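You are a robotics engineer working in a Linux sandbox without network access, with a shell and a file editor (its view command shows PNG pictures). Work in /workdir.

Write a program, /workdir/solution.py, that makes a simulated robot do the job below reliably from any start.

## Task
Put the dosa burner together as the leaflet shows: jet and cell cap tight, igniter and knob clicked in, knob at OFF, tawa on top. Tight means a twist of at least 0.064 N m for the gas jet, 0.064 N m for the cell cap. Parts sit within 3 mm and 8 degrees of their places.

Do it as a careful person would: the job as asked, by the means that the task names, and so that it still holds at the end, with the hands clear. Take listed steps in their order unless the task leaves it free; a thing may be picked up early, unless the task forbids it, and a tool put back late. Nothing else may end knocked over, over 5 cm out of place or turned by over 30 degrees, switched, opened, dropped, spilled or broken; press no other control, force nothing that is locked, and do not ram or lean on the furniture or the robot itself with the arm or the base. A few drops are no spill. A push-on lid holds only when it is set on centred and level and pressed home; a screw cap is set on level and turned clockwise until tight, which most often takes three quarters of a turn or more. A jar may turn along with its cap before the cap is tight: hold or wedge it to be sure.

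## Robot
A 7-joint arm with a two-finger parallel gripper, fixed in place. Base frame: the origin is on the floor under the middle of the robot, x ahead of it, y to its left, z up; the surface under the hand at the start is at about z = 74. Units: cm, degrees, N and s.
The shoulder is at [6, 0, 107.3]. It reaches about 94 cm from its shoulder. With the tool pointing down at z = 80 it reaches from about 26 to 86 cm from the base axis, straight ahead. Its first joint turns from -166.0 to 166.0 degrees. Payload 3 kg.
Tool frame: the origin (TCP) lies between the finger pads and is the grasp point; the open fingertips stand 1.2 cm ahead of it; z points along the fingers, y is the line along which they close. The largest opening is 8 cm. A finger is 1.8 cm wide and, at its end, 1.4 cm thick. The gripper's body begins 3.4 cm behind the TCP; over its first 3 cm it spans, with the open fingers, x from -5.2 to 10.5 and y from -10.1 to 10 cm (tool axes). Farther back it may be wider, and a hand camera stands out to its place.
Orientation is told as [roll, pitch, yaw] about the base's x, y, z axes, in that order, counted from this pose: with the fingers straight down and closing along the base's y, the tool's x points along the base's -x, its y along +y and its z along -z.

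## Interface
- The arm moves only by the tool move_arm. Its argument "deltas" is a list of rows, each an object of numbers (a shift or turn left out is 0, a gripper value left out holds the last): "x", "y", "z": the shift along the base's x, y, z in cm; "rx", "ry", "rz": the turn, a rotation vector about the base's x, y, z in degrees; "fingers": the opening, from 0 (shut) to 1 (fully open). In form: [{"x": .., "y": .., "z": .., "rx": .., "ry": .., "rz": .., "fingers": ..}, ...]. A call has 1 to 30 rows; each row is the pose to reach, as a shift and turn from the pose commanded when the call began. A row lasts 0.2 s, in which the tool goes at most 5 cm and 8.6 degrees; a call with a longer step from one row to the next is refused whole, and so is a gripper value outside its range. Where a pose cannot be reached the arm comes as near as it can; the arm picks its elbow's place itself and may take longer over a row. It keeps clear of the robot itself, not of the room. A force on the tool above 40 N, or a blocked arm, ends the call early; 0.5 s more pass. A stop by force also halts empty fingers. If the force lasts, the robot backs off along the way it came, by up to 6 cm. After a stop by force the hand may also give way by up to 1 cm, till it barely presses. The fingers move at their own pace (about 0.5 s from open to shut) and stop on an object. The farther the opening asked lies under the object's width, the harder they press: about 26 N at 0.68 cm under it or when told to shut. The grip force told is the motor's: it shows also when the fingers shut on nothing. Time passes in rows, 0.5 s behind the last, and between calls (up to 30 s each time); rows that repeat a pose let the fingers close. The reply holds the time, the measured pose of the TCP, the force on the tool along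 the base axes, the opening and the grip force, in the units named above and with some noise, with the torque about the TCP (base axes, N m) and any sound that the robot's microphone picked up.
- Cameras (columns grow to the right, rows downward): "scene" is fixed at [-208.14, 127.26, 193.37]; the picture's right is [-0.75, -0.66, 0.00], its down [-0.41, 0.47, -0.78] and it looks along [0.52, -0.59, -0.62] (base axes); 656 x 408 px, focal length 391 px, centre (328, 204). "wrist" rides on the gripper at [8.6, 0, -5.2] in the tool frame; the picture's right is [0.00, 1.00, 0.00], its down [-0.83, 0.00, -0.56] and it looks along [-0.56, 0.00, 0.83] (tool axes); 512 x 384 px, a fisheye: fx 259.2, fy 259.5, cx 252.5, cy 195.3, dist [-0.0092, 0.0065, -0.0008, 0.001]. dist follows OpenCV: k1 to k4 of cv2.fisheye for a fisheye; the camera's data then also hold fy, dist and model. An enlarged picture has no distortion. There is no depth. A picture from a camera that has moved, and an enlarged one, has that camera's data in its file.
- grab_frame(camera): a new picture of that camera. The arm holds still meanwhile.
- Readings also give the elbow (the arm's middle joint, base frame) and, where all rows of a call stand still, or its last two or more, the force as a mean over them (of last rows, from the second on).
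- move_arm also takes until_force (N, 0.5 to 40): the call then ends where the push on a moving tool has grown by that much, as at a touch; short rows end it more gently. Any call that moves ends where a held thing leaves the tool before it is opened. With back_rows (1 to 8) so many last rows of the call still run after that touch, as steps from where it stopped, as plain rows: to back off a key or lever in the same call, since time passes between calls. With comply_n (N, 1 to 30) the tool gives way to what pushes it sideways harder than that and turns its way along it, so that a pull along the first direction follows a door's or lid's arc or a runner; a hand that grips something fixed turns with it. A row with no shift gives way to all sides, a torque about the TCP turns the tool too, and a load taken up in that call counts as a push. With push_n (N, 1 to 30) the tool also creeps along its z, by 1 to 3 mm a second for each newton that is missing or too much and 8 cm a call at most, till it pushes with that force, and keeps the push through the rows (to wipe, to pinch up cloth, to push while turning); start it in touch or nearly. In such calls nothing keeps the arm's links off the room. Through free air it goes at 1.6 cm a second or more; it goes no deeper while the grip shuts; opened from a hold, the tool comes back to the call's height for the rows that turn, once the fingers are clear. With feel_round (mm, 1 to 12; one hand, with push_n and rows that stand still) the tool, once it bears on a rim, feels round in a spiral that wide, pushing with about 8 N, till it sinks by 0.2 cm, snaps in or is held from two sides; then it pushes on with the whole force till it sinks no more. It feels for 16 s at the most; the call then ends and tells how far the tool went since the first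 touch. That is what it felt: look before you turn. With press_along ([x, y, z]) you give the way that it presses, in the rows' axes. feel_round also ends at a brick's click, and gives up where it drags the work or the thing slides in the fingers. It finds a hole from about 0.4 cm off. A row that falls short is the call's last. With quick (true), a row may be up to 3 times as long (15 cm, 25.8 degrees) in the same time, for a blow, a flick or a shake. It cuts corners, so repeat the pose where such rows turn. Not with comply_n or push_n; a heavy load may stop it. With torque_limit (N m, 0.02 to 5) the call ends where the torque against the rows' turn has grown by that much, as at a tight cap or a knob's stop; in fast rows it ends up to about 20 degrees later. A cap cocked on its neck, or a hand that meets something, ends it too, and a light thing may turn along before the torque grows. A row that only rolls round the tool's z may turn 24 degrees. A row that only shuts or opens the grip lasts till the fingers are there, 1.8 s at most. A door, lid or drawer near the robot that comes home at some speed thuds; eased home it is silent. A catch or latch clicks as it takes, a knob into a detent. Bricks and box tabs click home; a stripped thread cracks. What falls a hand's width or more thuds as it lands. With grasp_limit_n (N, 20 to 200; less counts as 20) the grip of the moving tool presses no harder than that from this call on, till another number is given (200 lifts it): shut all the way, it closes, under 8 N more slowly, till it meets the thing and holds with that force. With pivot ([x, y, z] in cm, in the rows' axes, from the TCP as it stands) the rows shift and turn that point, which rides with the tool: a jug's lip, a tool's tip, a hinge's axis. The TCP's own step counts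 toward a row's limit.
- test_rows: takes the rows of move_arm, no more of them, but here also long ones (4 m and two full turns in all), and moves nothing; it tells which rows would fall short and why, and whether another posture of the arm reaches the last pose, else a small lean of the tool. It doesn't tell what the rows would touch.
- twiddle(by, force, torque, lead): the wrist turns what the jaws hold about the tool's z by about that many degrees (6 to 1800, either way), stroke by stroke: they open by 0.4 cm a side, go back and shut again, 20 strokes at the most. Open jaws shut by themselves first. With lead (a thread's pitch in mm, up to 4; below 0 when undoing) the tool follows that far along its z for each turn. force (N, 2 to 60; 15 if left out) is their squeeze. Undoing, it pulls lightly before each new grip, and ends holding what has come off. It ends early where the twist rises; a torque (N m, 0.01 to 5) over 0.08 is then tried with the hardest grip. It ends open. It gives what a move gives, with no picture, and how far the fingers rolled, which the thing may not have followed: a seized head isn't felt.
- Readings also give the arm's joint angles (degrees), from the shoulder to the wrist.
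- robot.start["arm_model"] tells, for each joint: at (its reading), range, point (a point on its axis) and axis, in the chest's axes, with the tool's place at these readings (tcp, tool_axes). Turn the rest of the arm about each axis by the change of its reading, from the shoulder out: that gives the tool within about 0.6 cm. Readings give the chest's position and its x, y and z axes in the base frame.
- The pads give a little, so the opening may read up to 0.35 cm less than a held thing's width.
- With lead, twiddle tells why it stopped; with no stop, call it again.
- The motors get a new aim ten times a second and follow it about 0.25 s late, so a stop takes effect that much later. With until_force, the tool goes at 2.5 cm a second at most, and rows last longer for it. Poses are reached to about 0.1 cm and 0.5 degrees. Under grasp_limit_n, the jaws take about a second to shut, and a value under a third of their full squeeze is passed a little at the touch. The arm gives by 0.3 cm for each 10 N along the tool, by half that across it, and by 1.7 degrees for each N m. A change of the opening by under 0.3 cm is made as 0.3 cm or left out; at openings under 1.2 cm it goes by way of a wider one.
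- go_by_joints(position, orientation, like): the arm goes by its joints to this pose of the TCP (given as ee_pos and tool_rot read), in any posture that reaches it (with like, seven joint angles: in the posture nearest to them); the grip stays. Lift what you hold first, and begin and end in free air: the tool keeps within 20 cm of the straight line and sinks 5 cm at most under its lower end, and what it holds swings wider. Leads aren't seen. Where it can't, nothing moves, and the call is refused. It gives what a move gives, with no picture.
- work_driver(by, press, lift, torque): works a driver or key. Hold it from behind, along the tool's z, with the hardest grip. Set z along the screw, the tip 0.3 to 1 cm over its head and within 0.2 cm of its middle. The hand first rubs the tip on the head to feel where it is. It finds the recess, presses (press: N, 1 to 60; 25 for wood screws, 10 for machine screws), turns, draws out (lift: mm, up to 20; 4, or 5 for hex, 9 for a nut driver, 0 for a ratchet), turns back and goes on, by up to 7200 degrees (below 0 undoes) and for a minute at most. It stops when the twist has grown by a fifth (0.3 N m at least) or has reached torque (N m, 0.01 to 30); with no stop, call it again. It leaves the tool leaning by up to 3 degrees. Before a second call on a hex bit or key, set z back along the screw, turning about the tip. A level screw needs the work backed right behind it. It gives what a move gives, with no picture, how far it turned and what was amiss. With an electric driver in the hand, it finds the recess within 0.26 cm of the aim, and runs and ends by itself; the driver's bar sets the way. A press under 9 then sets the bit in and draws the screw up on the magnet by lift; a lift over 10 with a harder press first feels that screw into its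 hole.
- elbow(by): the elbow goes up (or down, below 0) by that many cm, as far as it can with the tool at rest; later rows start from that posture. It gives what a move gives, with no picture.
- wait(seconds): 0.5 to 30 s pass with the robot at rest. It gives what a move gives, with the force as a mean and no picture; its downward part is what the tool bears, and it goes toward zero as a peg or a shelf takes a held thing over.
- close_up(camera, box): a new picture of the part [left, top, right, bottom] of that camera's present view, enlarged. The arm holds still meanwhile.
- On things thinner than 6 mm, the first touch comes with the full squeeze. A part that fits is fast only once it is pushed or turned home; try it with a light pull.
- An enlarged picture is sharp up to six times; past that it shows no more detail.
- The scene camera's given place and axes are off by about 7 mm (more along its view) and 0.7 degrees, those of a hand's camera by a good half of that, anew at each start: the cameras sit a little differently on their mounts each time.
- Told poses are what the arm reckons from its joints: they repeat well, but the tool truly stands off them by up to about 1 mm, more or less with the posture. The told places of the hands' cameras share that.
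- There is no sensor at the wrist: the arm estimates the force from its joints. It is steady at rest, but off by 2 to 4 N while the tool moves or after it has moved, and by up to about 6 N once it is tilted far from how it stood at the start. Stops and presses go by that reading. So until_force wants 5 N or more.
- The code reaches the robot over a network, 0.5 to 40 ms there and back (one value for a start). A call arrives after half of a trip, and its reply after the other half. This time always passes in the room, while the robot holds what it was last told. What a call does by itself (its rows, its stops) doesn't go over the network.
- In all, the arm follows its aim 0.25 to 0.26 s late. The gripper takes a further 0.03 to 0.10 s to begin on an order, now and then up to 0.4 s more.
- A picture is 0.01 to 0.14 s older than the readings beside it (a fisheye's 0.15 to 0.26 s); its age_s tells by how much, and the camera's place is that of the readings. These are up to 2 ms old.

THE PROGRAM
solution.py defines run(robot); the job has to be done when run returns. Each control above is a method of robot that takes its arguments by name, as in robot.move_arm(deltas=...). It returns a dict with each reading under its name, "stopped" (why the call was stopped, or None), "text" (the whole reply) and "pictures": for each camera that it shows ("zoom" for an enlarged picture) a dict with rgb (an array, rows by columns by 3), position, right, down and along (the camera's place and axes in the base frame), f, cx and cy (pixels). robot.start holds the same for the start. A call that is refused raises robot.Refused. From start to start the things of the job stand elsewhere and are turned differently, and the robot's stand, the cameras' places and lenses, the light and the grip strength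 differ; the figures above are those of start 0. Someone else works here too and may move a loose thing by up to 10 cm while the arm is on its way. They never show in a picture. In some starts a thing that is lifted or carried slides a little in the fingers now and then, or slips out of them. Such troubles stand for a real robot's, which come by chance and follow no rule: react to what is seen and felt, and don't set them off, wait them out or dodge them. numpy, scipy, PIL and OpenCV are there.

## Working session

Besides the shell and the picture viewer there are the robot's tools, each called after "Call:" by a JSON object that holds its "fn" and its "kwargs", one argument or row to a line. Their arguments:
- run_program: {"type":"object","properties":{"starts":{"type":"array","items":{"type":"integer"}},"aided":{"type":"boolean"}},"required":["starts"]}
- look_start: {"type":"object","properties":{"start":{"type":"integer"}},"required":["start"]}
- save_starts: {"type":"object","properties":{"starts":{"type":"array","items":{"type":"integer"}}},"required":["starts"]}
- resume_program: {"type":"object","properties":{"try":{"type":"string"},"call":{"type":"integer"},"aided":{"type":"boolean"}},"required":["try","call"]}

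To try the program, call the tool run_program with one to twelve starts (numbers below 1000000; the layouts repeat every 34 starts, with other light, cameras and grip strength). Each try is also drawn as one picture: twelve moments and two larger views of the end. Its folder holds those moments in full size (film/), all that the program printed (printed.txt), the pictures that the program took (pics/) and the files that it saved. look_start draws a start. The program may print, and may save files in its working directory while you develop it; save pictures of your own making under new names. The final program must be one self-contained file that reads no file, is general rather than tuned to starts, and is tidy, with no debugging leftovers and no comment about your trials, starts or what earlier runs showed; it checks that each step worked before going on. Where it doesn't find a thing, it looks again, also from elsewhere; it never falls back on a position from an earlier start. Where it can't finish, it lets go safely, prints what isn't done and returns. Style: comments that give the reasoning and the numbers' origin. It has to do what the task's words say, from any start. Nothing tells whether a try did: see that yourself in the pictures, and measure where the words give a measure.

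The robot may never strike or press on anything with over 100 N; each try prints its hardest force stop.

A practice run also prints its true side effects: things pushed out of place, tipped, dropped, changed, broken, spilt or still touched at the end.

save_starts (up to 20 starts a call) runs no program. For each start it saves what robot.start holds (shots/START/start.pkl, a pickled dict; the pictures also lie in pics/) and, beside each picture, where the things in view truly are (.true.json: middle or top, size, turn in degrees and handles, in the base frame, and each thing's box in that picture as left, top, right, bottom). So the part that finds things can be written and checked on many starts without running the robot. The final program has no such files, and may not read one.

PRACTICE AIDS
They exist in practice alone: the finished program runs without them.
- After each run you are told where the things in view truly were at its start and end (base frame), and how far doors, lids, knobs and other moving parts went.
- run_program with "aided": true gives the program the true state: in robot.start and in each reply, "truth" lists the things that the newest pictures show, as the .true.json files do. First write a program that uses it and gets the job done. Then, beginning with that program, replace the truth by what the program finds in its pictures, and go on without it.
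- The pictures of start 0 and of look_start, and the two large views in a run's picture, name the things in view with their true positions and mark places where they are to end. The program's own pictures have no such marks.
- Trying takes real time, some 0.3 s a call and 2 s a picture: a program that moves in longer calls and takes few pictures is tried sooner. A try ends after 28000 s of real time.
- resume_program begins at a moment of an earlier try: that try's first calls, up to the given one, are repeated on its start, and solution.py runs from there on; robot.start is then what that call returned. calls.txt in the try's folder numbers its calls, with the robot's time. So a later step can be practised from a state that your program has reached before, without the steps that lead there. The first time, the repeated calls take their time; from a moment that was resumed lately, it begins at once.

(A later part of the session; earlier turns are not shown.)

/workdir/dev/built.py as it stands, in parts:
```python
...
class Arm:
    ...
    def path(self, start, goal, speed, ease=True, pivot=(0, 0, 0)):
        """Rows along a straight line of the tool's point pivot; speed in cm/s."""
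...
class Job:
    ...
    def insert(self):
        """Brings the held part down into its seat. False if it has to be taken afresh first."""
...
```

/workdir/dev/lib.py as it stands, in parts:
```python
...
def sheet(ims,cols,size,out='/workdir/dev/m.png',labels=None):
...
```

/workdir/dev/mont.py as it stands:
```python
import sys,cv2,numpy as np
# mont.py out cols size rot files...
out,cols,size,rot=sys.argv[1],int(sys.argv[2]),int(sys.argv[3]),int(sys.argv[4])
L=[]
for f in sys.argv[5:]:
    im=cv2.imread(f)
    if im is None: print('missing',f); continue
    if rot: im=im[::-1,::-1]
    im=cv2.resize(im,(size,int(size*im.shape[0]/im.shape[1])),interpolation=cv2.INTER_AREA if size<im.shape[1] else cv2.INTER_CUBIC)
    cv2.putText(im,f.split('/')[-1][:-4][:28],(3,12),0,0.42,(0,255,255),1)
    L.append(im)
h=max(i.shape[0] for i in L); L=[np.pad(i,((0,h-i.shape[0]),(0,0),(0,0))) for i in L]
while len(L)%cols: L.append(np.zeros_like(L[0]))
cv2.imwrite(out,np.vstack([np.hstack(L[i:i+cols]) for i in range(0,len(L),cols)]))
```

```bash
cd /workdir && for p in "0 68 73" "0 247 251" "5 190 194" "5 218 222"; do set -- $p; echo == $1; sed -n "$2,$3p" runs/027_start$1/log.txt | cut -c1-330; done; grep -n "left the tool" runs/027_start1/log.txt | cut -c1-330
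```

```text
== 0
68 move_arm 3 {'fingers': 0.0}  => time: 195.1 | ee_pos: [14.77, 59.83, 76.7] | tool_rot: [0.3, -0.2, 12.3] | contact_force: [-0.3, -0.1, 1.2] | mean force: [-0.22, 0.24, 1.4] | width: 5.6 [77.3, 38.1, 4.1, 113.4, -5.6, 28.3, 73.1]
69 wait   {'seconds': 0.5} => time: 196.2 | ee_pos: [14.77, 59.83, 76.69] | tool_rot: [0.3, -0.2, 12.3] | contact_force: [-0.7, -0.8, 3.8] | mean force: [-0.59, 0.17, 1.74] | width: 5.6 [77.3, 38.1, 4.1, 113.4, -5.6, 28.2, 73.1]
70 move_arm 3 {'z': 2.0}  => time: 197.3 | ee_pos: [14.86, 59.86, 78.62] | tool_rot: [0.3, -0.2, 12.3] | contact_force: [0.6, 0.5, -2.2] | width: 5.6 [77.0, 35.6, 4.5, 114.1, -5.3, 30.2, 72.8]
71 move_arm 20 {'x': 35.39, 'y': -18.97, 'z': 8.63, 'rz': 85.86}  => time: 199.6 | ee_pos: [23.0, 55.36, 87.3] | tool_rot: [0.4, -0.3, 32.9] | contact_force: [-0.3, 0.4, 0.9] | width: 0.0 | heard: thud | stopped in row 9: the held thing left the tool; the commanded pose is now the measured one [64.8, 21.7, 8.1, 121.5, -4.8, 36.6
72 wait   {'seconds': 0.5} => time: 200.6 | ee_pos: [23.01, 55.36, 87.31] | tool_rot: [0.4, -0.3, 32.9] | contact_force: [-0.2, 0.1, 1.1] | mean force: [-0.13, 0.03, 1.09] | width: 0.0 [64.8, 21.7, 8.1, 121.5, -4.8, 36.6, 43.3]
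73 move_arm 3 {'fingers': 0.88}  => time: 202.2 | ee_pos: [23.01, 55.36, 87.3] | tool_rot: [0.4, -0.3, 32.9] | contact_force: [-0.3, 0.1, 1.1] | mean force: [-0.22, 0.15, 1.12] | width: 7.1 [64.8, 21.7, 8.1, 121.5, -4.8, 36.6, 43.3]
== 0
247 move_arm 3 {'fingers': 0.0}  => time: 424.6 | ee_pos: [29.54, 43.42, 76.78] | tool_rot: [0.3, -12.1, -36.4] | contact_force: [0.4, -0.2, 0.1] | mean force: [0.34, -0.26, 0.1] | width: 4.09 [90.4, 29.9, -24.4, 135.1, 0.3, 20.2, 104.8]
248 wait   {'seconds': 0.5} => time: 425.7 | ee_pos: [29.54, 43.42, 76.78] | tool_rot: [0.3, -12.1, -36.4] | contact_force: [0.3, -0.2, 0.1] | mean force: [0.35, -0.22, 0.12] | width: 4.09 [90.4, 29.9, -24.4, 135.1, 0.3, 20.2, 104.8]
249 move_arm 3 {'z': 2.0}  => time: 426.8 | ee_pos: [29.54, 43.37, 78.69] | tool_rot: [0.3, -12.1, -36.4] | contact_force: [-1.2, 1.2, -1.5] | width: 4.09 [91.8, 26.9, -26.0, 136.0, -0.9, 22.3, 105.2]
250 move_arm 20 {'x': 18.03, 'y': -2.3, 'z': 9.95, 'rx': 0.58, 'ry': 1.75, 'rz': 78.64}  => time: 429.2 | ee_pos: [32.28, 43.05, 88.71] | tool_rot: [-0.5, -10.4, -24.5] | contact_force: [0.9, 1.1, 0.5] | width: 0.0 | heard: thud | stopped in row 9: the held thing left the tool; the commanded pose is now the measured one [91.8, 1
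251 wait   {'seconds': 0.5} => time: 430.2 | ee_pos: [32.28, 43.04, 88.69] | tool_rot: [-0.5, -10.4, -24.6] | contact_force: [1.0, 1.1, 0.5] | mean force: [0.93, 1.08, 0.47] | width: 0.0 [91.8, 11.9, -30.9, 136.8, -8.0, 33.0, 92.8]
== 5
190 move_arm 3 {'fingers': 0.0}  => time: 354.4 | ee_pos: [39.15, 49.52, 76.88] | tool_rot: [0.0, -0.2, -41.9] | contact_force: [-0.4, 0.6, 1.1] | mean force: [-0.31, 0.62, 0.81] | width: 5.84 [109.4, 59.6, -55.6, 110.1, 66.3, 50.7, 59.4]
191 wait   {'seconds': 0.5} => time: 355.4 | ee_pos: [39.15, 49.52, 76.88] | tool_rot: [0.0, -0.2, -41.9] | contact_force: [-0.6, 0.8, 1.1] | mean force: [-0.51, 0.73, 1.07] | width: 5.84 [109.4, 59.6, -55.6, 110.1, 66.3, 50.7, 59.4]
192 move_arm 3 {'z': 2.0}  => time: 356.6 | ee_pos: [39.11, 49.45, 78.83] | tool_rot: [-0.1, -0.3, -41.9] | contact_force: [-1.9, -0.1, -2.1] | width: 5.84 [111.1, 58.3, -58.0, 111.1, 65.1, 52.4, 59.9]
193 move_arm 20 {'x': 16.28, 'y': -11.59, 'z': 8.62, 'rz': 78.25}  => time: 358.9 | ee_pos: [44.52, 45.69, 88.09] | tool_rot: [-0.1, 0.0, -16.2] | contact_force: [0.2, -0.8, 0.2] | width: 0.0 | heard: thud | stopped in row 10: the held thing left the tool; the commanded pose is now the measured one [108.8, 47.9, -64.9, 113.1, 53
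194 wait   {'seconds': 0.5} => time: 359.9 | ee_pos: [44.54, 45.66, 88.07] | tool_rot: [-0.2, -0.1, -16.2] | contact_force: [0.0, -0.5, 0.2] | mean force: [0.1, -0.51, 0.12] | width: 0.0 [108.8, 47.9, -64.9, 113.1, 53.5, 56.5, 33.1]
== 5
218 move_arm 3 {'fingers': 0.0}  => time: 390.8 | ee_pos: [42.05, 47.47, 77.05] | tool_rot: [-0.1, -11.7, -35.7] | contact_force: [0.0, -0.2, 0.3] | mean force: [0.17, 0.01, -0.07] | width: 5.88 [81.2, 40.9, -25.9, 114.9, 10.2, 29.1, 87.5]
219 wait   {'seconds': 0.5} => time: 391.8 | ee_pos: [42.04, 47.47, 77.05] | tool_rot: [-0.1, -11.7, -35.7] | contact_force: [0.2, 0.1, -0.1] | mean force: [0.09, -0.05, -0.04] | width: 5.88 [81.2, 40.9, -25.9, 114.9, 10.2, 29.1, 87.5]
220 move_arm 3 {'z': 2.0}  => time: 392.9 | ee_pos: [42.05, 47.47, 78.98] | tool_rot: [-0.1, -11.7, -35.7] | contact_force: [-0.6, -1.1, -1.4] | width: 5.88 [82.1, 38.4, -27.0, 115.7, 9.3, 30.8, 87.8]
221 move_arm 20 {'x': 13.33, 'y': -9.59, 'z': 8.99, 'rz': 70.25}  => time: 394.3 | ee_pos: [42.03, 47.42, 88.23] | tool_rot: [0.2, -11.6, -35.7] | contact_force: [-1.3, -0.6, -0.2] | width: 0.0 | stopped in row 5: the held thing left the tool; the commanded pose is now the measured one [87.7, 27.5, -33.7, 117.5, 5.0, 39.6, 88.8]
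222 wait   {'seconds': 0.5} => time: 395.3 | ee_pos: [42.05, 47.42, 88.22] | tool_rot: [0.2, -11.7, -35.7] | contact_force: [-1.3, -0.6, -0.2] | mean force: [-1.27, -0.59, -0.18] | width: 0.0 [87.7, 27.5, -33.7, 117.4, 5.0, 39.6, 88.8]
71:71 move_arm 20 {'x': 16.38, 'y': -8.25, 'z': 8.53, 'rz': -91.26}  => time: 202.0 | ee_pos: [14.81, 60.15, 85.99] | tool_rot: [0.1, -0.2, -163.0] | contact_force: [0.4, -0.7, -0.7] | width: 0.0 | stopped in row 4: the held thing left the tool; the commanded pose is now the measured one [40.6, 36.3, 43.2, 112.7, -34.8, 44.9, -9
```

```bash
cd /workdir && for s in 1 8 11; do echo == $s; grep -v "^      body True" runs/027_start$s/trace.txt | grep -v "twiddle 360" | cut -c1-130 | grep -v "inserted\|  grasp\|held\|look2 [jpicrk]\|look2 top\|look2 st\|====" | sed 's/  */ /g'; done
```

```text
== 1
19 body True (array([51.6 , 41.62, 81.25]), -43.3) [-0.49 -0.17 0.33 0.06 -0.15 0.14] [-0.03 -0.02]
26 survey cup[-18. 3.] tawa[28. 6.] knob[ 36. -15.] pan[-39. -12.] stand[-34. 9.] jet[-25. -8.] ring[-20. -8.] cell[36. -8.
30 exam jet [-24.89 -8.33 -6.39] tilt 0.6 yaw 43.3 m 0.57 T [-24.8 -8.4 -6.2] 0 161 
43 inhand jet [ 0.01 0.02 -0.01] [-0.08 0.99 -0.02] m 0.51
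47 lower True [-0.03 -0.02 1.87] tilt 0.2 yaw -32.0 [-0.5, -1.1, -0.6]
 50 twiddle 315.0 84.14 the twist at the wrist rose to the torque asked for 
56 exam jet [-0.02 0.01 1.47] tilt 1.3 yaw 0.0 m 0.58 T [ 0.1 -0. 1.5] 0 92 
60 exam pan [-39.47 -11.83 -6.19] tilt 0.5 yaw -155.6 m 0.53 T [-39.5 -11.7 -6.2] 0 -156 
80 exam pan [-39.44 -11.87 -6.16] tilt 0.4 yaw -153.6 m 0.51 T [-39.4 -11.8 -6.2] 0 -154 
95 inhand pan [ 0.02 0.02 -0.08] [-0.32 0.07 0.42] m 0.18
99 lower True [0.01 0. 0.66] tilt 0.4 yaw -0.1 [0.8, -2.6, -0.2]
 100 move_arm {'push_n': 9, 'feel_round': 2, 'press_along': [0, 0, -1]} [51.76, 41.46, 82.94] [-2.1, -2.5, 8.2] the tool we
108 exam pan [ 0. -0.06 0.09] tilt 1.3 yaw 0.5 m 0.31 T [ 0.1 -0. -0. ] 0 -1 
112 exam igniter [-22.62 13.83 -5.61] tilt 90.2 yaw 163.6 m 0.62 T [-20.9 13.3 -6.5] 90 -107 holder [-19.31 10.11 -6.25]
125 lower True [ -0.23 -10.53 0.53] tilt 90.1 yaw 96.9 [0.0, -0.4, -0.4]
132 exam igniter [ -0.37 -14.27 0.78] tilt 90.0 yaw -89.3 m 0.34 T [ -0.3 -12.3 -0.2] 90 -174 
147 lower True [ -0.16 -10.66 0.6 ] tilt 90.3 yaw 96.6 [0.8, -1.8, -1.2]
154 exam igniter [ -0.17 -14.17 0.57] tilt 89.5 yaw -95.9 m 0.51 T [ 0. -12.5 -0.2] 90 -6 
169 lower True [ -0.48 -10.67 0.6 ] tilt 89.9 yaw 104.5 [-0.7, 0.0, -0.1]
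176 exam igniter [ -0.5 -10.63 0.57] tilt 89.9 yaw 104.4 m 0.51 T [ -0.1 -12.3 -0.2] 90 -166 
191 inhand igniter [ 0.04 0.03 -0.04] [-0.03 2.97 0.49] m 0.63
195 lower True [-0.03 4.24 0.89] tilt 0.2 yaw 135.9 [0.4, -1.0, -2.2]
 196 move_arm {'push_n': 9, 'feel_round': 2, 'press_along': [0, 0, -1]} [54.45, 45.7, 83.73] [-2.5, 4.0, 5.6] the tool went
204 exam igniter [0.01 4.3 0.37] tilt 0.7 yaw 136.5 m 0.59 T [0. 4.4 0.2] 0 -165 
210 lower True tips 2.99 [0.5, -0.8, -1.2]
 211 move_arm {'push_n': 15} [54.54, 44.72, 85.32] [-2.9, -2.8, 14.8] snap 
217 exam igniter [-0.03 4.28 0.24] tilt 0.2 yaw 136.5 m 0.56 T [0. 4.4 0. ] 0 -166 
221 exam cup [-18.31 3.73 -6.33] tilt 0.2 yaw 43.3 m 0.60 T [-18.3 3.6 -6.2] 0 -135 
235 inhand cup [0. 0. 0.11] [-0.05 -0.08 -0.13] m 0.36
239 lower True [0.01 0.08 0.59] tilt 0.2 yaw -32.3 [-0.4, -2.5, -0.1]
246 exam cup [0.02 0.05 0.54] tilt 0.6 yaw -32.3 m 0.65 T [0. 0.1 0.5] 0 158 
250 exam ring [-19.62 -7.53 -6.25] tilt 0.3 yaw 43.3 m 0.58 T [-19.6 -7.5 -6.2] 0 -2 
263 inhand ring [0.01 0.05 0.02] [-0.17 0.33 0.03] m 0.41
267 lower True [-0.02 0.01 2.44] tilt 0.1 yaw 120.0 [-0.1, 0.2, 0.5]
274 exam ring [0.04 0.03 2.54] tilt 0.7 yaw 120.0 m 0.48 T [0.2 0.1 2.5] 0 74 
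281 exam top [-23.41 -17.15 -6.21] tilt 0.0 yaw 43.3 m 0.70 T [-23.3 -17.1 -6.2] 0 43 
294 inhand top [ 0.03 0.01 -0.04] [-0. 0.22 -0.01] m 0.31
298 lower True [0.01 0. 3.77] tilt 0.2 yaw -16.4 [-1.1, -1.9, -0.4]
 299 move_arm {'push_n': 9, 'feel_round': 2, 'press_along': [0, 0, -1]} [51.71, 41.41, 86.64] [-2.2, 3.5, 5.1] the tool wen
307 exam top [0.07 0. 3.59] tilt 0.2 yaw -17.1 m 0.65 T [ 0.1 -0. 3.5] 0 -17 
311 exam cell [36.82 -7.63 -6.28] tilt 0.4 yaw 43.3 m 0.79 T [36.8 -7.7 -6.2] 0 -4 holder [36.81 -7.65 -6.25]
325 inhand cell [-0.02 0.02 0.07] [ 0.67 -1.08 0.07] m 0.54
330 lower False [ -7.19 -12.27 -2.4 ] tilt 0.1 yaw 80.3 [-0.2, -1.7, -2.0]
337 exam cell [ -7.19 -12.32 -3.66] tilt 0.4 yaw 80.3 m 0.45 T [ -7.2 -12.4 -3.7] 0 33 holder [36.81 -7.64 -6.25]
341 exam cap [ 18.92 -12.93 -4.65] tilt 178.8 yaw -137.0 m 0.36 T [ 18.9 -13.1 -6.2] 0 -4 
345 !!!! cap: it is no longer where it was
353 exam cap NO [ 18.92 -12.93 -4.65] tilt 178.8 yaw -137.0 m 0.04 T [23.5 -9.8 -6.2] 0 -6 
360 exam cap [23.47 -9.6 -6.42] tilt 0.8 yaw 43.0 m 0.48 T [23.5 -9.8 -6.2] 0 -6 
373 inhand cap [-0.1 -0.01 0.05] [ 0.06 -0.67 0. ] m 0.43
377 lower True [ -7.23 -12.32 0.4 ] tilt 0.4 yaw -31.9 [-0.3, -0.4, -1.2]
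 380 twiddle 324.0 82.91 the twist at the wrist rose to the torque asked for 
386 exam cap [ -7.18 -12.32 -0.06] tilt 1.1 yaw 0.4 m 0.27 T [ -7.1 -12.3 -0. ] 0 -76 
390 exam knob [ 35.62 -15.07 -6.13] tilt 2.2 yaw -5.9 m 0.47 T [ 35.8 -15. -6.2] 0 -4 
403 inhand knob [-0.03 0.05 -0.06] [-0.08 2.05 -0.06] m 0.57
407 lower True [ 7.24 -12.27 0.89] tilt 0.4 yaw 0.1 [0.6, -0.1, -0.9]
 408 move_arm {'push_n': 9, 'feel_round': 2, 'press_along': [0, 0, -1]} [48.15, 27.5, 83.9] [-2.9, -2.3, 0.6] stopped in row
416 exam knob [ 7.14 -12.34 0.16] tilt 1.5 yaw 0.2 m 0.44 T [ 7.2 -12.5 0.2] 0 0 
422 lower True tips 2.81 [-0.9, -0.6, 1.0]
 423 move_arm {'push_n': 15} [48.34, 27.57, 85.23] [-5.1, -2.9, 14.9] 
 424 move_arm {'push_n': 23} [48.32, 27.55, 85.14] [-7.3, -4.2, 22.4] snap 
430 exam knob [ 7.17 -12.34 -0.04] tilt 0.6 yaw -0.1 m 0.41 T [ 7.2 -12.5 0.2] 0 0 
434 exam stand [-34.38 8.81 -6.18] tilt 0.1 yaw 87.8 m 0.49 T [-34.3 8.9 -6.2] 0 -2 
448 inhand stand [ 0.03 -0.03 -0.1 ] [-0.15 0.31 0.22] m 0.50
452 lower True [0.01 0.05 0.04] tilt 0.2 yaw 0.3 [0.5, -0.2, -3.5]
459 exam stand [-0. 0.1 0.04] tilt 0.2 yaw 0.1 m 0.52 T [ 0.1 0.1 -0. ] 0 -90 
463 exam tawa [28.27 6.83 -6.21] tilt 0.1 yaw -94.0 m 0.48 T [28.3 6.8 -6.2] 0 -94 
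466 look2 tawa [28.28 6.83 -6.13] tilt 0.2 yaw -94.0 m 0.20
479 lower True [-0.04 -0.05 6.29] tilt 1.3 yaw -38.5 [-0.4, 0.6, -5.6]
486 exam tawa [ 0.08 -0.01 5.96] tilt 0.2 yaw -39.0 m 0.48 T [ 0.1 -0. 6. ] 0 -39 
real 1490.460121870041 cpu 59.906737982
== 8
19 body True (array([47.48, 37.62, 81.25]), -46.0) [ 0.07 -0.05 -0.26 0.28 -0.04 -0.21] [-0.02 -0.04]
26 survey cup[-19. 1.] knob[ 38. -15.] stand[-34. 8.] jet[-24. -2.] tawa[29. 6.] igniter[-17. 10.] cap[ 22. -14.] cell[39. 
30 exam jet [-23.87 -1.4 -6.42] tilt 0.9 yaw 46.0 m 0.43 T [-23.8 -1.3 -6.2] 0 2 
43 inhand jet [ 0.01 -0. 0.02] [-0.01 1.01 0. ] m 0.45
47 lower True [-0.05 0.04 2.11] tilt 0.1 yaw -24.1 [1.2, -0.3, 0.3]
 51 twiddle 144.0 84.81 the twist at the wrist rose to the torque asked for 
57 exam jet [0.01 0. 1.48] tilt 0.4 yaw 0.0 m 0.55 T [0.1 0. 1.5] 0 159 
61 exam pan [-37.25 -13.88 -6.31] tilt 0.5 yaw -68.8 m 0.50 T [-37.3 -13.8 -6.2] 0 -67 
75 inhand pan [-0.01 -0. 0.01] [0.54 0.12 0.11] m 0.26
79 lower True [ 0.04 0.04 -0.03] tilt 0.4 yaw 0.0 [-0.4, -2.2, -0.1]
86 exam pan [ 0.04 -0. -0.02] tilt 0.2 yaw 1.9 m 0.33 T [ 0.2 0.1 -0. ] 0 0 
90 exam igniter [-17.25 10.79 -5.56] tilt 90.3 yaw -161.4 m 0.47 T [-15.6 11.4 -6.3] 91 -67 holder [-19.43 10.27 -6.25]
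105 lower True [ -0.47 -10.62 0.63] tilt 90.1 yaw 107.8 [0.5, -0.6, 6.9]
112 exam igniter [ -0.11 -10.73 0.57] tilt 90.3 yaw 95.6 m 0.64 T [ 0.1 -12.3 -0.2] 90 -174 
127 inhand igniter [-0.11 0.01 0.01] [-0.03 0.43 -0.14] m 0.69
131 lower True [0.03 4.33 1.19] tilt 0.1 yaw 88.3 [2.2, 2.2, 2.2]
 132 move_arm {'push_n': 9, 'feel_round': 2, 'press_along': [0, 0, -1]} [51.2, 41.37, 84.18] [4.1, 1.5, 1.2] snap stopped in 
139 MOVED cup [-18.67 0.93 -6.31] tilt 0.0 yaw 46.0 -> [-19.1 1.3 -6.17] tilt 0.0 yaw 46.0 T [-18.8 1.2 -6.2] 0 2
140 exam igniter [-0.02 4.25 0.27] tilt 0.6 yaw 88.3 m 0.58 T [0.2 4.2 0. ] 0 99 
146 lower True tips 2.99 [0.4, -0.7, 1.3]
 147 move_arm {'push_n': 15} [50.43, 40.8, 85.41] [-3.4, -3.2, 14.5] 
153 exam igniter [-0.01 4.25 0.25] tilt 0.6 yaw 88.3 m 0.57 T [0.2 4.2 0. ] 0 99 
157 exam cup [-18.94 1.08 -6.21] tilt 0.6 yaw 46.0 m 0.55 T [-18.7 1.1 -6.2] 0 2 
170 inhand cup [ 0. -0. -0.18] [-0.27 0.14 0. ] m 0.43
174 lower True [ 0.01 -0.01 0.76] tilt 0.2 yaw 120.0 [-0.1, -1.1, 1.2]
 175 move_arm {'push_n': 9, 'feel_round': 2, 'press_along': [0, 0, -1]} [47.27, 37.63, 84.38] [0.6, -0.9, 1.3] stopped in ro
182 MOVED ring [-20.3 -11.08 -6.33] tilt 0.0 yaw 46.0 -> [-20.75 -10.8 -6.26] tilt 0.0 yaw 46.0 T [-20.4 -10.9 -6.2] 0 112
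183 exam cup [0.01 0.01 0.37] tilt 2.1 yaw 119.3 m 0.50 T [ 0.2 -0.3 0.5] 0 77 
187 exam ring [-20.47 -10.82 -6.15] tilt 0.5 yaw 46.0 m 0.55 T [-20.3 -10.8 -6.2] 0 112 
200 inhand ring [ 0.01 -0.02 -0.14] [ 0.09 -0.14 -0.01] m 0.33
204 lower True [-0.01 0.02 2.66] tilt 0.3 yaw 112.2 [-0.6, -1.2, 1.8]
 205 move_arm {'push_n': 9, 'feel_round': 2, 'press_along': [0, 0, -1]} [47.27, 37.52, 85.57] [0.4, -0.3, -1.2] stopped in r
213 exam ring [-0.07 0. 2.48] tilt 1.2 yaw 111.9 m 0.45 T [ 0.2 -0.1 2.5] 0 178 
220 exam top [-19.92 -18.65 -6.14] tilt 0.3 yaw 46.0 m 0.59 T [-19.8 -18.5 -6.2] 0 -132 
233 inhand top [-0.06 -0.03 0.14] [-0.03 0.87 -0.02] m 0.37
237 lower True [-0. -0.01 4.25] tilt 0.3 yaw 64.0 [-1.2, 0.5, 0.8]
 238 move_arm {'push_n': 9, 'feel_round': 2, 'press_along': [0, 0, -1]} [47.11, 37.2, 86.86] [1.2, 2.5, 1.1] stopped in row 
246 exam top [ 0.08 -0.27 3.73] tilt 0.3 yaw 46.0 m 0.74 T [ 0.3 -0.2 3.5] 0 -113 
259 inhand top [-0.07 -0.02 0.08] [-0.07 0.48 -0.01] m 0.34
263 lower True [-0.04 -0.01 3.75] tilt 0.1 yaw 47.7 [0.9, -0.6, 2.2]
 264 move_arm {'push_n': 9, 'feel_round': 2, 'press_along': [0, 0, -1]} [47.02, 37.5, 86.72] [2.5, -1.2, 2.7] stopped in row
272 exam top [-0.07 -0.05 3.67] tilt 0.7 yaw 47.2 m 0.73 T [ 0.1 -0.1 3.5] 0 -112 
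276 exam cell [38.89 -6.79 -6.13] tilt 0.4 yaw 46.0 m 0.63 T [39. -7. -6.2] 0 1 holder [38.88 -6.81 -6.25]
290 inhand cell [0.01 0. 0.02] [ 0.11 -0.48 0. ] m 0.53
295 lower False [ -7.21 -12.35 -2.38] tilt 0.4 yaw 87.9 [-0.5, -0.5, 1.5]
302 exam cell [ -7.2 -12.3 -3.58] tilt 1.1 yaw 87.9 m 0.45 T [ -7. -12.4 -3.7] 0 42 holder [38.76 -6.69 -6.25]
306 exam cap [ 21.47 -13.65 -4.49] tilt 178.7 yaw -134.1 m 0.30 T [ 21.6 -13.9 -6.2] 0 1 
319 lower True [ -0.01 -12.3 1.7 ] tilt 179.9 yaw -167.0 [-1.4, -1.8, 3.4]
326 exam cap [ 0.07 -12.21 1.6 ] tilt 178.8 yaw -166.7 m 0.27 T [ 0.1 -12.3 -0. ] 0 -31 
341 lower True [ -0.19 -11.44 1.97] tilt 90.0 yaw 103.0 [1.3, 1.0, 0.0]
348 exam cap [ 0.43 -13.32 1.43] tilt 88.4 yaw -78.4 m 0.41 T [ 0.2 -12.3 -0.7] 89 12 
362 lower True [ -0.17 -11.41 1.4 ] tilt 89.8 yaw 99.7 [1.7, 0.2, 3.1]
370 exam cap [ -0.14 -11.43 1.5 ] tilt 90.5 yaw 99.0 m 0.44 T [ 0. -12.3 -0.7] 89 -170 
385 lower True [ -0. -12.37 1.32] tilt 0.4 yaw 100.5 [0.1, -1.0, 1.1]
392 exam cap NO [ -0. -12.37 1.32] tilt 0.4 yaw 100.5 m 0.12 T [ 0.1 -12.3 -0. ] 0 154 
399 exam cap [ 0.03 -12.29 -0.12] tilt 0.3 yaw 46.2 m 0.35 T [ 0.1 -12.3 -0. ] 0 154 
412 inhand cap [-0.04 -0.02 0.03] [ 0.04 -0.45 -0. ] m 0.44
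416 lower True [ -7.24 -12.36 0.59] tilt 0.3 yaw 56.4 [-0.8, -2.3, 1.0]
 420 twiddle 63.0 82.9 the twist at the wrist rose to the torque asked for 
426 exam cap [ -7.23 -12.32 -0.15] tilt 0.2 yaw 0.0 m 0.35 T [ -7.2 -12.3 -0. ] 0 84 
430 exam knob [ 38.16 -14.35 -6.21] tilt 2.2 yaw 3.0 m 0.46 T [ 38.3 -14.4 -6.2] 0 1 
435 lower True tips -5.22 [-0.6, 0.6, 0.7]
444 inhand knob [-0.03 0.02 -0.04] [0.48 2.16 0.37] m 0.51
448 lower True [ 7.14 -12.33 0.41] tilt 0.1 yaw 0.3 [-0.4, 0.0, 3.9]
455 exam knob [ 7.14 -12.34 0.38] tilt 2.3 yaw -0.7 m 0.53 T [ 7.2 -12.2 0.2] 0 -1 
461 lower True tips 2.74 [0.9, -0.2, 1.3]
 462 move_arm {'push_n': 15} [43.41, 23.59, 85.16] [-3.5, -2.5, 16.4] stops so far: 1, the hardest at 40 N
 463 move_arm {'push_n': 23} [43.38, 23.58, 85.09] [-5.4, -4.1, 24.8] snap stops so far: 1, the hardest at 40 N
469 exam knob [ 7.17 -12.34 0.27] tilt 2.1 yaw -0.7 m 0.54 T [ 7.3 -12.3 0.2] 0 -1 
473 exam stand [-34.43 8.25 -6.23] tilt 0.4 yaw 91.7 m 0.51 T [-34.5 8.4 -6.2] 0 2 
487 inhand stand [-0.06 0.03 -0.06] [-0.28 0.07 -0.14] m 0.46
491 lower True [-0.03 0.06 0.04] tilt 0.2 yaw -0.4 [1.3, -1.3, -1.7]
498 exam stand [-0.02 0.12 0.01] tilt 0.4 yaw 89.0 m 0.53 T [ 0. 0.2 -0. ] 0 -91 
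502 exam tawa [28.85 6.6 -6.22] tilt 0.3 yaw -88.7 m 0.57 T [29. 6.6 -6.2] 0 -89 
505 look2 tawa [28.87 6.58 -6.21] tilt 0.4 yaw -88.6 m 0.11
505 !!!! tawa: it is no longer where it was
512 exam tawa [28.84 6.59 -6.21] tilt 0.3 yaw -88.7 m 0.56 T [29. 6.6 -6.2] 0 -89 
515 look2 tawa [28.86 6.57 -6.21] tilt 0.5 yaw -88.6 m 0.10
515 !!!! tawa: it is no longer where it was
522 exam tawa [28.83 6.6 -6.2 ] tilt 0.3 yaw -88.7 m 0.54 T [29. 6.6 -6.2] 0 -89 
525 look2 tawa [28.86 6.59 -6.2 ] tilt 0.2 yaw -88.6 m 0.11
525 !!!! tawa: it is no longer where it was
532 exam tawa [28.86 6.59 -6.21] tilt 0.3 yaw -88.7 m 0.58 T [29. 6.6 -6.2] 0 -89 
535 look2 tawa [28.89 6.58 -6.18] tilt 0.3 yaw -88.7 m 0.12
535 !!!! tawa: it is no longer where it was
538 !!!! not done: tawa
real 1523.95467877388 cpu 59.77207961
== 11
19 body True (array([48.2 , 43.91, 81.25]), -46.2) [-0.16 -0.13 -0.19 0.07 -0.1 0.62] [-0.06 0.02]
26 survey cup[-19. -1.] knob[ 36. -11.] jet[-24. -3.] cell[37. -4.] stand[-34. 6.] tawa[27. 10.] igniter[-19. 9.] cap[ 19. -
30 exam jet [-24.04 -2.99 -6.52] tilt 0.6 yaw 46.2 m 0.60 T [-23.9 -3.1 -6.2] 0 2 
45 inhand jet [-0.01 0.04 0.04] [-0.05 1.03 -0.03] m 0.51
48 lower True [ -0.05 -12.32 -0.1 ] tilt 0.2 yaw 123.0 [0.1, -1.0, 2.1]
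55 exam jet [ -0.08 -12.27 -0.2 ] tilt 1.5 yaw 46.2 m 0.56 T [ 0. -12.3 -0. ] 0 79 
68 inhand jet [-0.01 0. 0.03] [0.02 0.38 0. ] m 0.53
72 lower True [0.05 0.05 2.13] tilt 0.1 yaw 39.8 [0.8, -1.2, 0.8]
 76 twiddle 100.0 84.67 the twist at the wrist rose to the torque asked for 
82 exam jet [-0. 0.03 1.5 ] tilt 1.2 yaw 0.0 m 0.61 T [ 0. -0. 1.5] 0 -54 
86 exam pan [-33.78 -14.68 -6.31] tilt 0.2 yaw 5.3 m 0.55 T [-33.8 -14.7 -6.2] 0 6 
100 inhand pan [-0.04 0.02 -0.06] [-0.12 -0.27 0.1 ] m 0.31
103 lower True [-0.02 0.05 0.03] tilt 0.1 yaw 0.1 [-0.3, -1.1, 0.8]
110 exam pan [-0. 0.03 -0.02] tilt 0.2 yaw 0.4 m 0.39 T [-0. 0.1 -0. ] 0 0 
114 exam igniter [-19.68 8.52 -5.94] tilt 0.4 yaw 46.2 m 0.60 T [-19.7 8.5 -6. ] 0 2 holder [-19.68 8.51 -6.25]
127 inhand igniter [-0.03 0.05 0.06] [-0.01 -0.32 -0.02] m 0.49
131 lower True [-0.03 4.3 0.8 ] tilt 0.5 yaw 8.1 [-0.1, -1.0, -0.2]
 132 move_arm {'push_n': 9, 'feel_round': 2, 'press_along': [0, 0, -1]} [51.27, 46.66, 83.97] [-1.4, -2.4, 1.5] stopped in r
140 exam igniter [0. 4.27 0.27] tilt 0.4 yaw 8.3 m 0.70 T [-0. 4.3 0.2] 0 -31 
146 lower True tips 2.98 [-0.2, -1.4, 1.6]
 147 move_arm {'push_n': 15} [51.35, 46.9, 85.29] [-3.6, -3.4, 14.6] snap 
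153 exam igniter [-0. 4.25 0.14] tilt 0.2 yaw 8.3 m 0.66 T [0. 4.3 0. ] 0 -32 
157 exam cup [-19.15 -0.6 -6.35] tilt 0.8 yaw 46.2 m 0.60 T [-19.1 -0.7 -6.2] 0 2 
170 inhand cup [-0.03 0.04 -0.02] [ 0.45 -0.41 0.02] m 0.43
174 lower True [-0.01 0.03 0.57] tilt 0.3 yaw 112.1 [1.0, -1.8, 0.8]
181 exam cup [0. 0.01 0.52] tilt 0.2 yaw 112.1 m 0.62 T [ 0. -0. 0.5] 0 68 
185 exam ring [-18.77 -9.3 -6.21] tilt 0.6 yaw 46.2 m 0.59 T [-18.7 -9.3 -6.2] 0 2 
198 inhand ring [-0.01 0.05 0.02] [-0.31 -0.29 -0.02] m 0.44
202 lower True [0.01 0.01 2.45] tilt 0.0 yaw 120.1 [-0.4, -1.5, 0.2]
209 exam ring [ 0.05 -0.01 2.46] tilt 0.1 yaw 120.1 m 0.59 T [0.1 0.1 2.5] 0 76 
216 exam top [-18.15 -17.27 -6.21] tilt 0.1 yaw 46.2 m 0.65 T [-18.2 -17.2 -6.2] 0 2 
229 inhand top [-0.01 0.06 -0.06] [ 0.02 -0.17 0.03] m 0.40
233 lower True [-0.02 -0. 3.74] tilt 0.1 yaw 120.0 [-0.2, -0.9, 2.4]
240 exam top [-0.01 0.02 3.6 ] tilt 0.2 yaw 120.0 m 0.62 T [-0. 0.1 3.5] 0 76 
244 exam cell [36.78 -3.68 -6.25] tilt 0.6 yaw 46.2 m 0.66 T [36.8 -3.7 -6.2] 0 1 holder [36.77 -3.7 -6.25]
258 inhand cell [ 0.04 0.05 -0.02] [ 0.36 -0.67 0.01] m 0.57
263 lower False [ -7.17 -12.34 -2.36] tilt 0.6 yaw 87.6 [0.3, 0.4, 0.0]
270 exam cell [ -7.2 -12.33 -3.67] tilt 0.3 yaw 87.6 m 0.48 T [ -7.2 -12.4 -3.7] 0 42 holder [36.79 -3.69 -6.25]
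274 exam cap [ 19.41 -10.53 -6.33] tilt 0.3 yaw 45.8 m 0.49 T [ 19.4 -10.6 -6.2] 0 1 
287 inhand cap [-0. 0.03 -0.07] [ 0.1 1.13 -0.02] m 0.41
291 lower True [ -7.17 -12.27 0.51] tilt 0.1 yaw -32.1 [1.2, -1.8, 0.2]
 294 twiddle 323.0 82.93 the twist at the wrist rose to the torque asked for 
300 exam cap [ -7.14 -12.34 -0.3 ] tilt 1.7 yaw -0.3 m 0.39 T [ -7.1 -12.5 -0. ] 0 -72 
304 exam knob [ 36.28 -11.42 -6.12] tilt 2.5 yaw -0.6 m 0.45 T [ 36.3 -11.3 -6.2] 0 1 
317 inhand knob [-0.03 0.04 -0.02] [ 0.08 1.65 -0.15] m 0.64
321 lower True [ 7.2 -12.32 0.93] tilt 0.1 yaw 0.1 [0.5, -1.3, 1.6]
 322 move_arm {'push_n': 9, 'feel_round': 2, 'press_along': [0, 0, -1]} [44.41, 30.03, 83.88] [0.5, -2.0, 4.0] stopped in ro
330 exam knob [ 7.23 -12.36 0.36] tilt 0.6 yaw -0.5 m 0.59 T [ 7.3 -12.4 0.2] 0 0 
336 lower True tips 2.78 [0.3, -0.6, 1.9]
 337 move_arm {'push_n': 15} [44.44, 30.11, 85.2] [-3.2, -3.5, 14.9] 
 338 move_arm {'push_n': 23} [44.41, 30.11, 85.11] [-5.5, -4.4, 21.9] snap 
344 exam knob [ 7.22 -12.37 0.22] tilt 0.6 yaw -0.5 m 0.61 T [ 7.3 -12.4 0.2] 0 0 
348 exam stand [-34.56 6.05 -6.18] tilt 0.2 yaw 92.2 m 0.50 T [-34.6 6.1 -6.2] 0 2 
362 inhand stand [-0.01 -0. -0.08] [-0.09 -0.35 0.09] m 0.53
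366 lower True [0. 0.03 0.07] tilt 0.4 yaw 90.4 [0.5, -1.1, -1.1]
373 exam stand [-0.03 0.02 0.03] tilt 0.2 yaw 90.3 m 0.53 T [-0.1 0. -0. ] 0 0 
377 exam tawa [26.97 9.79 -6.19] tilt 0.2 yaw -89.0 m 0.53 T [27. 9.8 -6.2] 0 -89 
380 look2 tawa [26.99 9.8 -6.09] tilt 0.3 yaw -89.1 m 0.23
393 lower True [-0.03 0.06 6.36] tilt 1.4 yaw -38.9 [-1.1, -1.7, -2.2]
400 exam tawa [0. 0.08 5.97] tilt 0.5 yaw -38.9 m 0.51 T [-0.1 0.1 6. ] 0 -39 
real 1124.9202880859375 cpu 49.631945068
```

```bash
cd /workdir; ls -la --time-style=full-iso runs/027_start*/trace.txt; sed -n "127,134p" runs/027_start8/log.txt | cut -c1-560; sed -n "97,101p" runs/027_start1/log.txt | cut -c1-660; sed -n "276,279p" runs/027_start5/log.txt | cut -c1-660
```

```text
-rw-r--r-- 1 agent agent  7199 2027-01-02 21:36:48.276420393 +0000 runs/027_start0/trace.txt
-rw-r--r-- 1 agent agent 10845 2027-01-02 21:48:08.060134492 +0000 runs/027_start1/trace.txt
-rw-r--r-- 1 agent agent  9234 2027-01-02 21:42:03.320121161 +0000 runs/027_start11/trace.txt
-rw-r--r-- 1 agent agent  9795 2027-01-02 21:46:12.836130280 +0000 runs/027_start3/trace.txt
-rw-r--r-- 1 agent agent  8525 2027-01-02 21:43:08.476853181 +0000 runs/027_start5/trace.txt
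-rw-r--r-- 1 agent agent 12788 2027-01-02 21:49:07.245221307 +0000 runs/027_start8/trace.txt
127 close_up   {'camera': 'wrist', 'box': [197, 233, 292, 328]} =>  
128 move_arm 2 {'x': -0.07, 'y': 0.02, 'z': -0.65, 'rx': 0.53, 'ry': -0.24, 'rz': -0.37}  => time: 291.3 | ee_pos: [51.21, 41.2, 85.26] | tool_rot: [-0.2, 44.7, 41.5] | contact_force: [1.3, 0.4, 1.3] | width: 1.05 [-113.9, -70.1, 132.0, 54.9, 35.5, 114.5, -16.0]
129 wait   {'seconds': 0.5} => time: 292.3 | ee_pos: [51.18, 41.24, 85.29] | tool_rot: [-0.1, 44.7, 41.6] | contact_force: [1.3, 0.5, 1.4] | mean force: [1.27, 0.42, 1.45] | width: 1.05 [-113.9, -70.0, 132.1, 54.9, 35.5, 114.6, -16.0]
130 move_arm 3 {'x': -0.05, 'y': 0.01, 'z': -0.01, 'rx': 0.05, 'ry': -0.13, 'rz': 0.22}  => time: 293.4 | ee_pos: [51.18, 41.24, 85.28] | tool_rot: [-0.1, 44.7, 42.1] | contact_force: [0.7, 0.3, 1.6] | mean force: [0.66, 0.34, 1.63] | width: 1.05 [-113.7, -70.1, 132.0, 54.9, 35.3, 114.5, -16.4]
131 move_arm 7 {'z': -1.1} {'until_force': 6.0} => time: 294.9 | ee_pos: [51.21, 41.29, 84.97] | tool_rot: [-0.1, 44.6, 42.1] | contact_force: [2.2, 2.2, 2.2] | width: 1.05 | stopped in row 5: the force on the tool changed by as much as was asked; the commanded pose now lies on the row's line, as far along as the tool got [-113.8, -70.4, 132.0, 54.8, 35.5, 114.2, -16.4]
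132 move_arm 5  {'push_n': 9, 'feel_round': 2, 'press_along': [0, 0, -1]} => time: 297.6 | ee_pos: [51.2, 41.37, 84.18] | tool_rot: [-0.6, 45.5, 41.8] | contact_force: [4.1, 1.5, 1.2] | mean force: [1.6, 1.26, 8.04] | width: 1.05 | the tool went since the first touch: [0.0, 0.07, -0.79] | heard: snap | stopped in row 5: it sank and bears again, or is held from two sides; the commanded pose is now the measured one [-114.8, -72.2, 132.4, 52.1, 35.7, 115.4, -15.6]
133 wait   {'seconds': 0.5} => time: 298.6 | ee_pos: [51.2, 41.37, 84.18] | tool_rot: [-0.6, 45.5, 41.8] | contact_force: [3.8, 1.1, 1.0] | mean force: [3.84, 1.26, 1.39] | width: 1.05 [-114.8, -72.1, 132.3, 52.2, 35.7, 115.3, -15.7]
134 move_arm 3 {'fingers': 0.25}  => time: 299.9 | ee_pos: [51.17, 41.35, 84.25] | tool_rot: [-0.6, 45.5, 41.8] | contact_force: [1.9, -0.4, 0.8] | mean force: [2.15, 0.0, 0.79] | width: 1.96 [-114.7, -72.1, 132.3, 52.3, 35.7, 115.4, -15.7]
97 wait   {'seconds': 0.5} => time: 242.9 | ee_pos: [51.67, 41.68, 84.32] | tool_rot: [-0.5, 0.1, -7.0] | contact_force: [-0.1, -2.8, -2.1] | mean force: [0.02, -2.74, -2.13] | width: 5.61 [52.0, 30.9, -9.8, 111.6, 7.7, 38.5, 44.4]
98 move_arm 3 {'x': 0.01, 'y': -0.06, 'z': -0.01, 'rx': 0.16, 'ry': -0.19, 'rz': 0.08}  => time: 244.0 | ee_pos: [51.67, 41.58, 84.32] | tool_rot: [-0.2, -0.3, -7.0] | contact_force: [0.5, -2.1, -2.2] | mean force: [0.33, -2.1, -2.22] | width: 5.61 [52.0, 30.6, -9.9, 112.2, 7.6, 37.7, 44.4]
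99 move_arm 13 {'z': -1.95} {'until_force': 6.0} => time: 246.3 | ee_pos: [51.68, 41.61, 83.47] | tool_rot: [0.0, -0.3, -7.0] | contact_force: [0.8, -2.6, -0.2] | width: 5.55 | stopped in row 9: the force on the tool changed by as much as was asked; the commanded pose now lies on the row's line, as far along as the tool got [51.7, 31.6, -9.6, 112.1, 8.0, 36.7, 44.2]
100 move_arm 5  {'push_n': 9, 'feel_round': 2, 'press_along': [0, 0, -1]} => time: 263.4 | ee_pos: [51.76, 41.46, 82.94] | tool_rot: [-0.5, -0.3, -10.1] | contact_force: [-2.1, -2.5, 8.2] | mean force: [-0.19, -1.37, 5.32] | width: 5.58 | the tool went since the first touch: [0.07, -0.16, -0.51] [51.6, 32.3, -9.5, 111.8, 7.7, 36.7, 47.4]
101 wait   {'seconds': 0.5} => time: 264.4 | ee_pos: [51.76, 41.46, 82.94] | tool_rot: [-0.5, -0.3, -10.0] | contact_force: [-2.1, -2.2, 8.3] | mean force: [-2.09, -2.09, 8.46] | width: 5.58 [51.6, 32.3, -9.5, 111.8, 7.7, 36.7, 47.4]
276 move_arm 3 {'x': -0.04, 'y': 0.02, 'rx': 0.19, 'ry': 0.08, 'rz': 0.39}  => time: 467.7 | ee_pos: [55.43, 37.88, 87.48] | tool_rot: [-0.3, -0.4, 34.4] | contact_force: [-1.6, 0.5, 0.5] | mean force: [-1.64, 0.54, 0.43] | width: 4.08 [39.3, 27.4, -1.9, 111.4, 0.9, 40.9, 2.6]
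277 move_arm 10 {'z': -1.55} {'until_force': 6.0} => time: 470.0 | ee_pos: [55.43, 37.86, 86.65] | tool_rot: [0.0, -0.3, 34.3] | contact_force: [-4.4, -5.1, 14.0] | width: 4.08 | stopped in row 9: the force on the tool changed by as much as was asked; the commanded pose now lies on the row's line, as far along as the tool got [39.0, 28.3, -1.6, 111.4, 1.2, 40.0, 2.3]
278 move_arm 5  {'push_n': 9, 'feel_round': 2, 'press_along': [0, 0, -1]} => time: 487.1 | ee_pos: [55.19, 37.6, 86.72] | tool_rot: [2.0, -2.3, 38.2] | contact_force: [1.1, -1.1, 6.4] | mean force: [1.05, -1.6, 6.38] | width: 4.12 | the tool went since the first touch: [-0.22, -0.3, 0.09] [36.0, 27.1, 1.1, 113.8, 2.6, 36.9, -3.3]
279 wait   {'seconds': 0.5} => time: 488.1 | ee_pos: [55.19, 37.61, 86.72] | tool_rot: [2.0, -2.3, 38.2] | contact_force: [1.1, -1.1, 6.3] | mean force: [1.13, -1.13, 6.32] | width: 4.12 [36.0, 27.1, 1.1, 113.8, 2.6, 36.9, -3.2]
```

```bash
cd /workdir && python3 mont.py 2>&1 | head -3; ls dev; python3 - <<'E'
import sys; sys.path.insert(0,'dev')
import cv2,glob
from lib import sheet
fs=['0/d259_exam_top','0/d280_exam_top','1/d341_exam_cap','8/d306_exam_cap','8/d326_exam_cap','8/d399_exam_cap','1/d132_exam_igniter','8/d505_look2_tawa','5/d361_exam_cap','11/d300_exam_cap','1/d095_in_pan','0/d101_in_pan']
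sheet([cv2.imread(f'runs/027_start{f}.jpg') for f in fs],4,400,labels=fs)
E
```

```text
python3.13: can't open file '/workdir/mont.py': [Errno 2] No such file or directory
base0.py
built.py
dbg.py
exp1.py
exp10.py
exp11.py
exp12.py
exp2.py
exp3.py
exp4.py
exp5.py
exp6.py
exp7.py
exp8.py
exp9.py
expbase.py
g_front.png
g_front2.png
g_side.png
g_side2.png
lib.py
m.png
m2.png
meas.py
mk.sh
mont.py
rims.py
s0.png
s1.png
s2.png
src
state.py
survey.py
survey.txt
t1.py
t10.py
t11.py
t12.py
t13.py
t14.py
t15.py
t2.py
t3.py
t4.py
t5.py
t6.py
t7.py
t8.py
t9.py
trace.py
truth.py
w0.png
w1.png
w2.png
```

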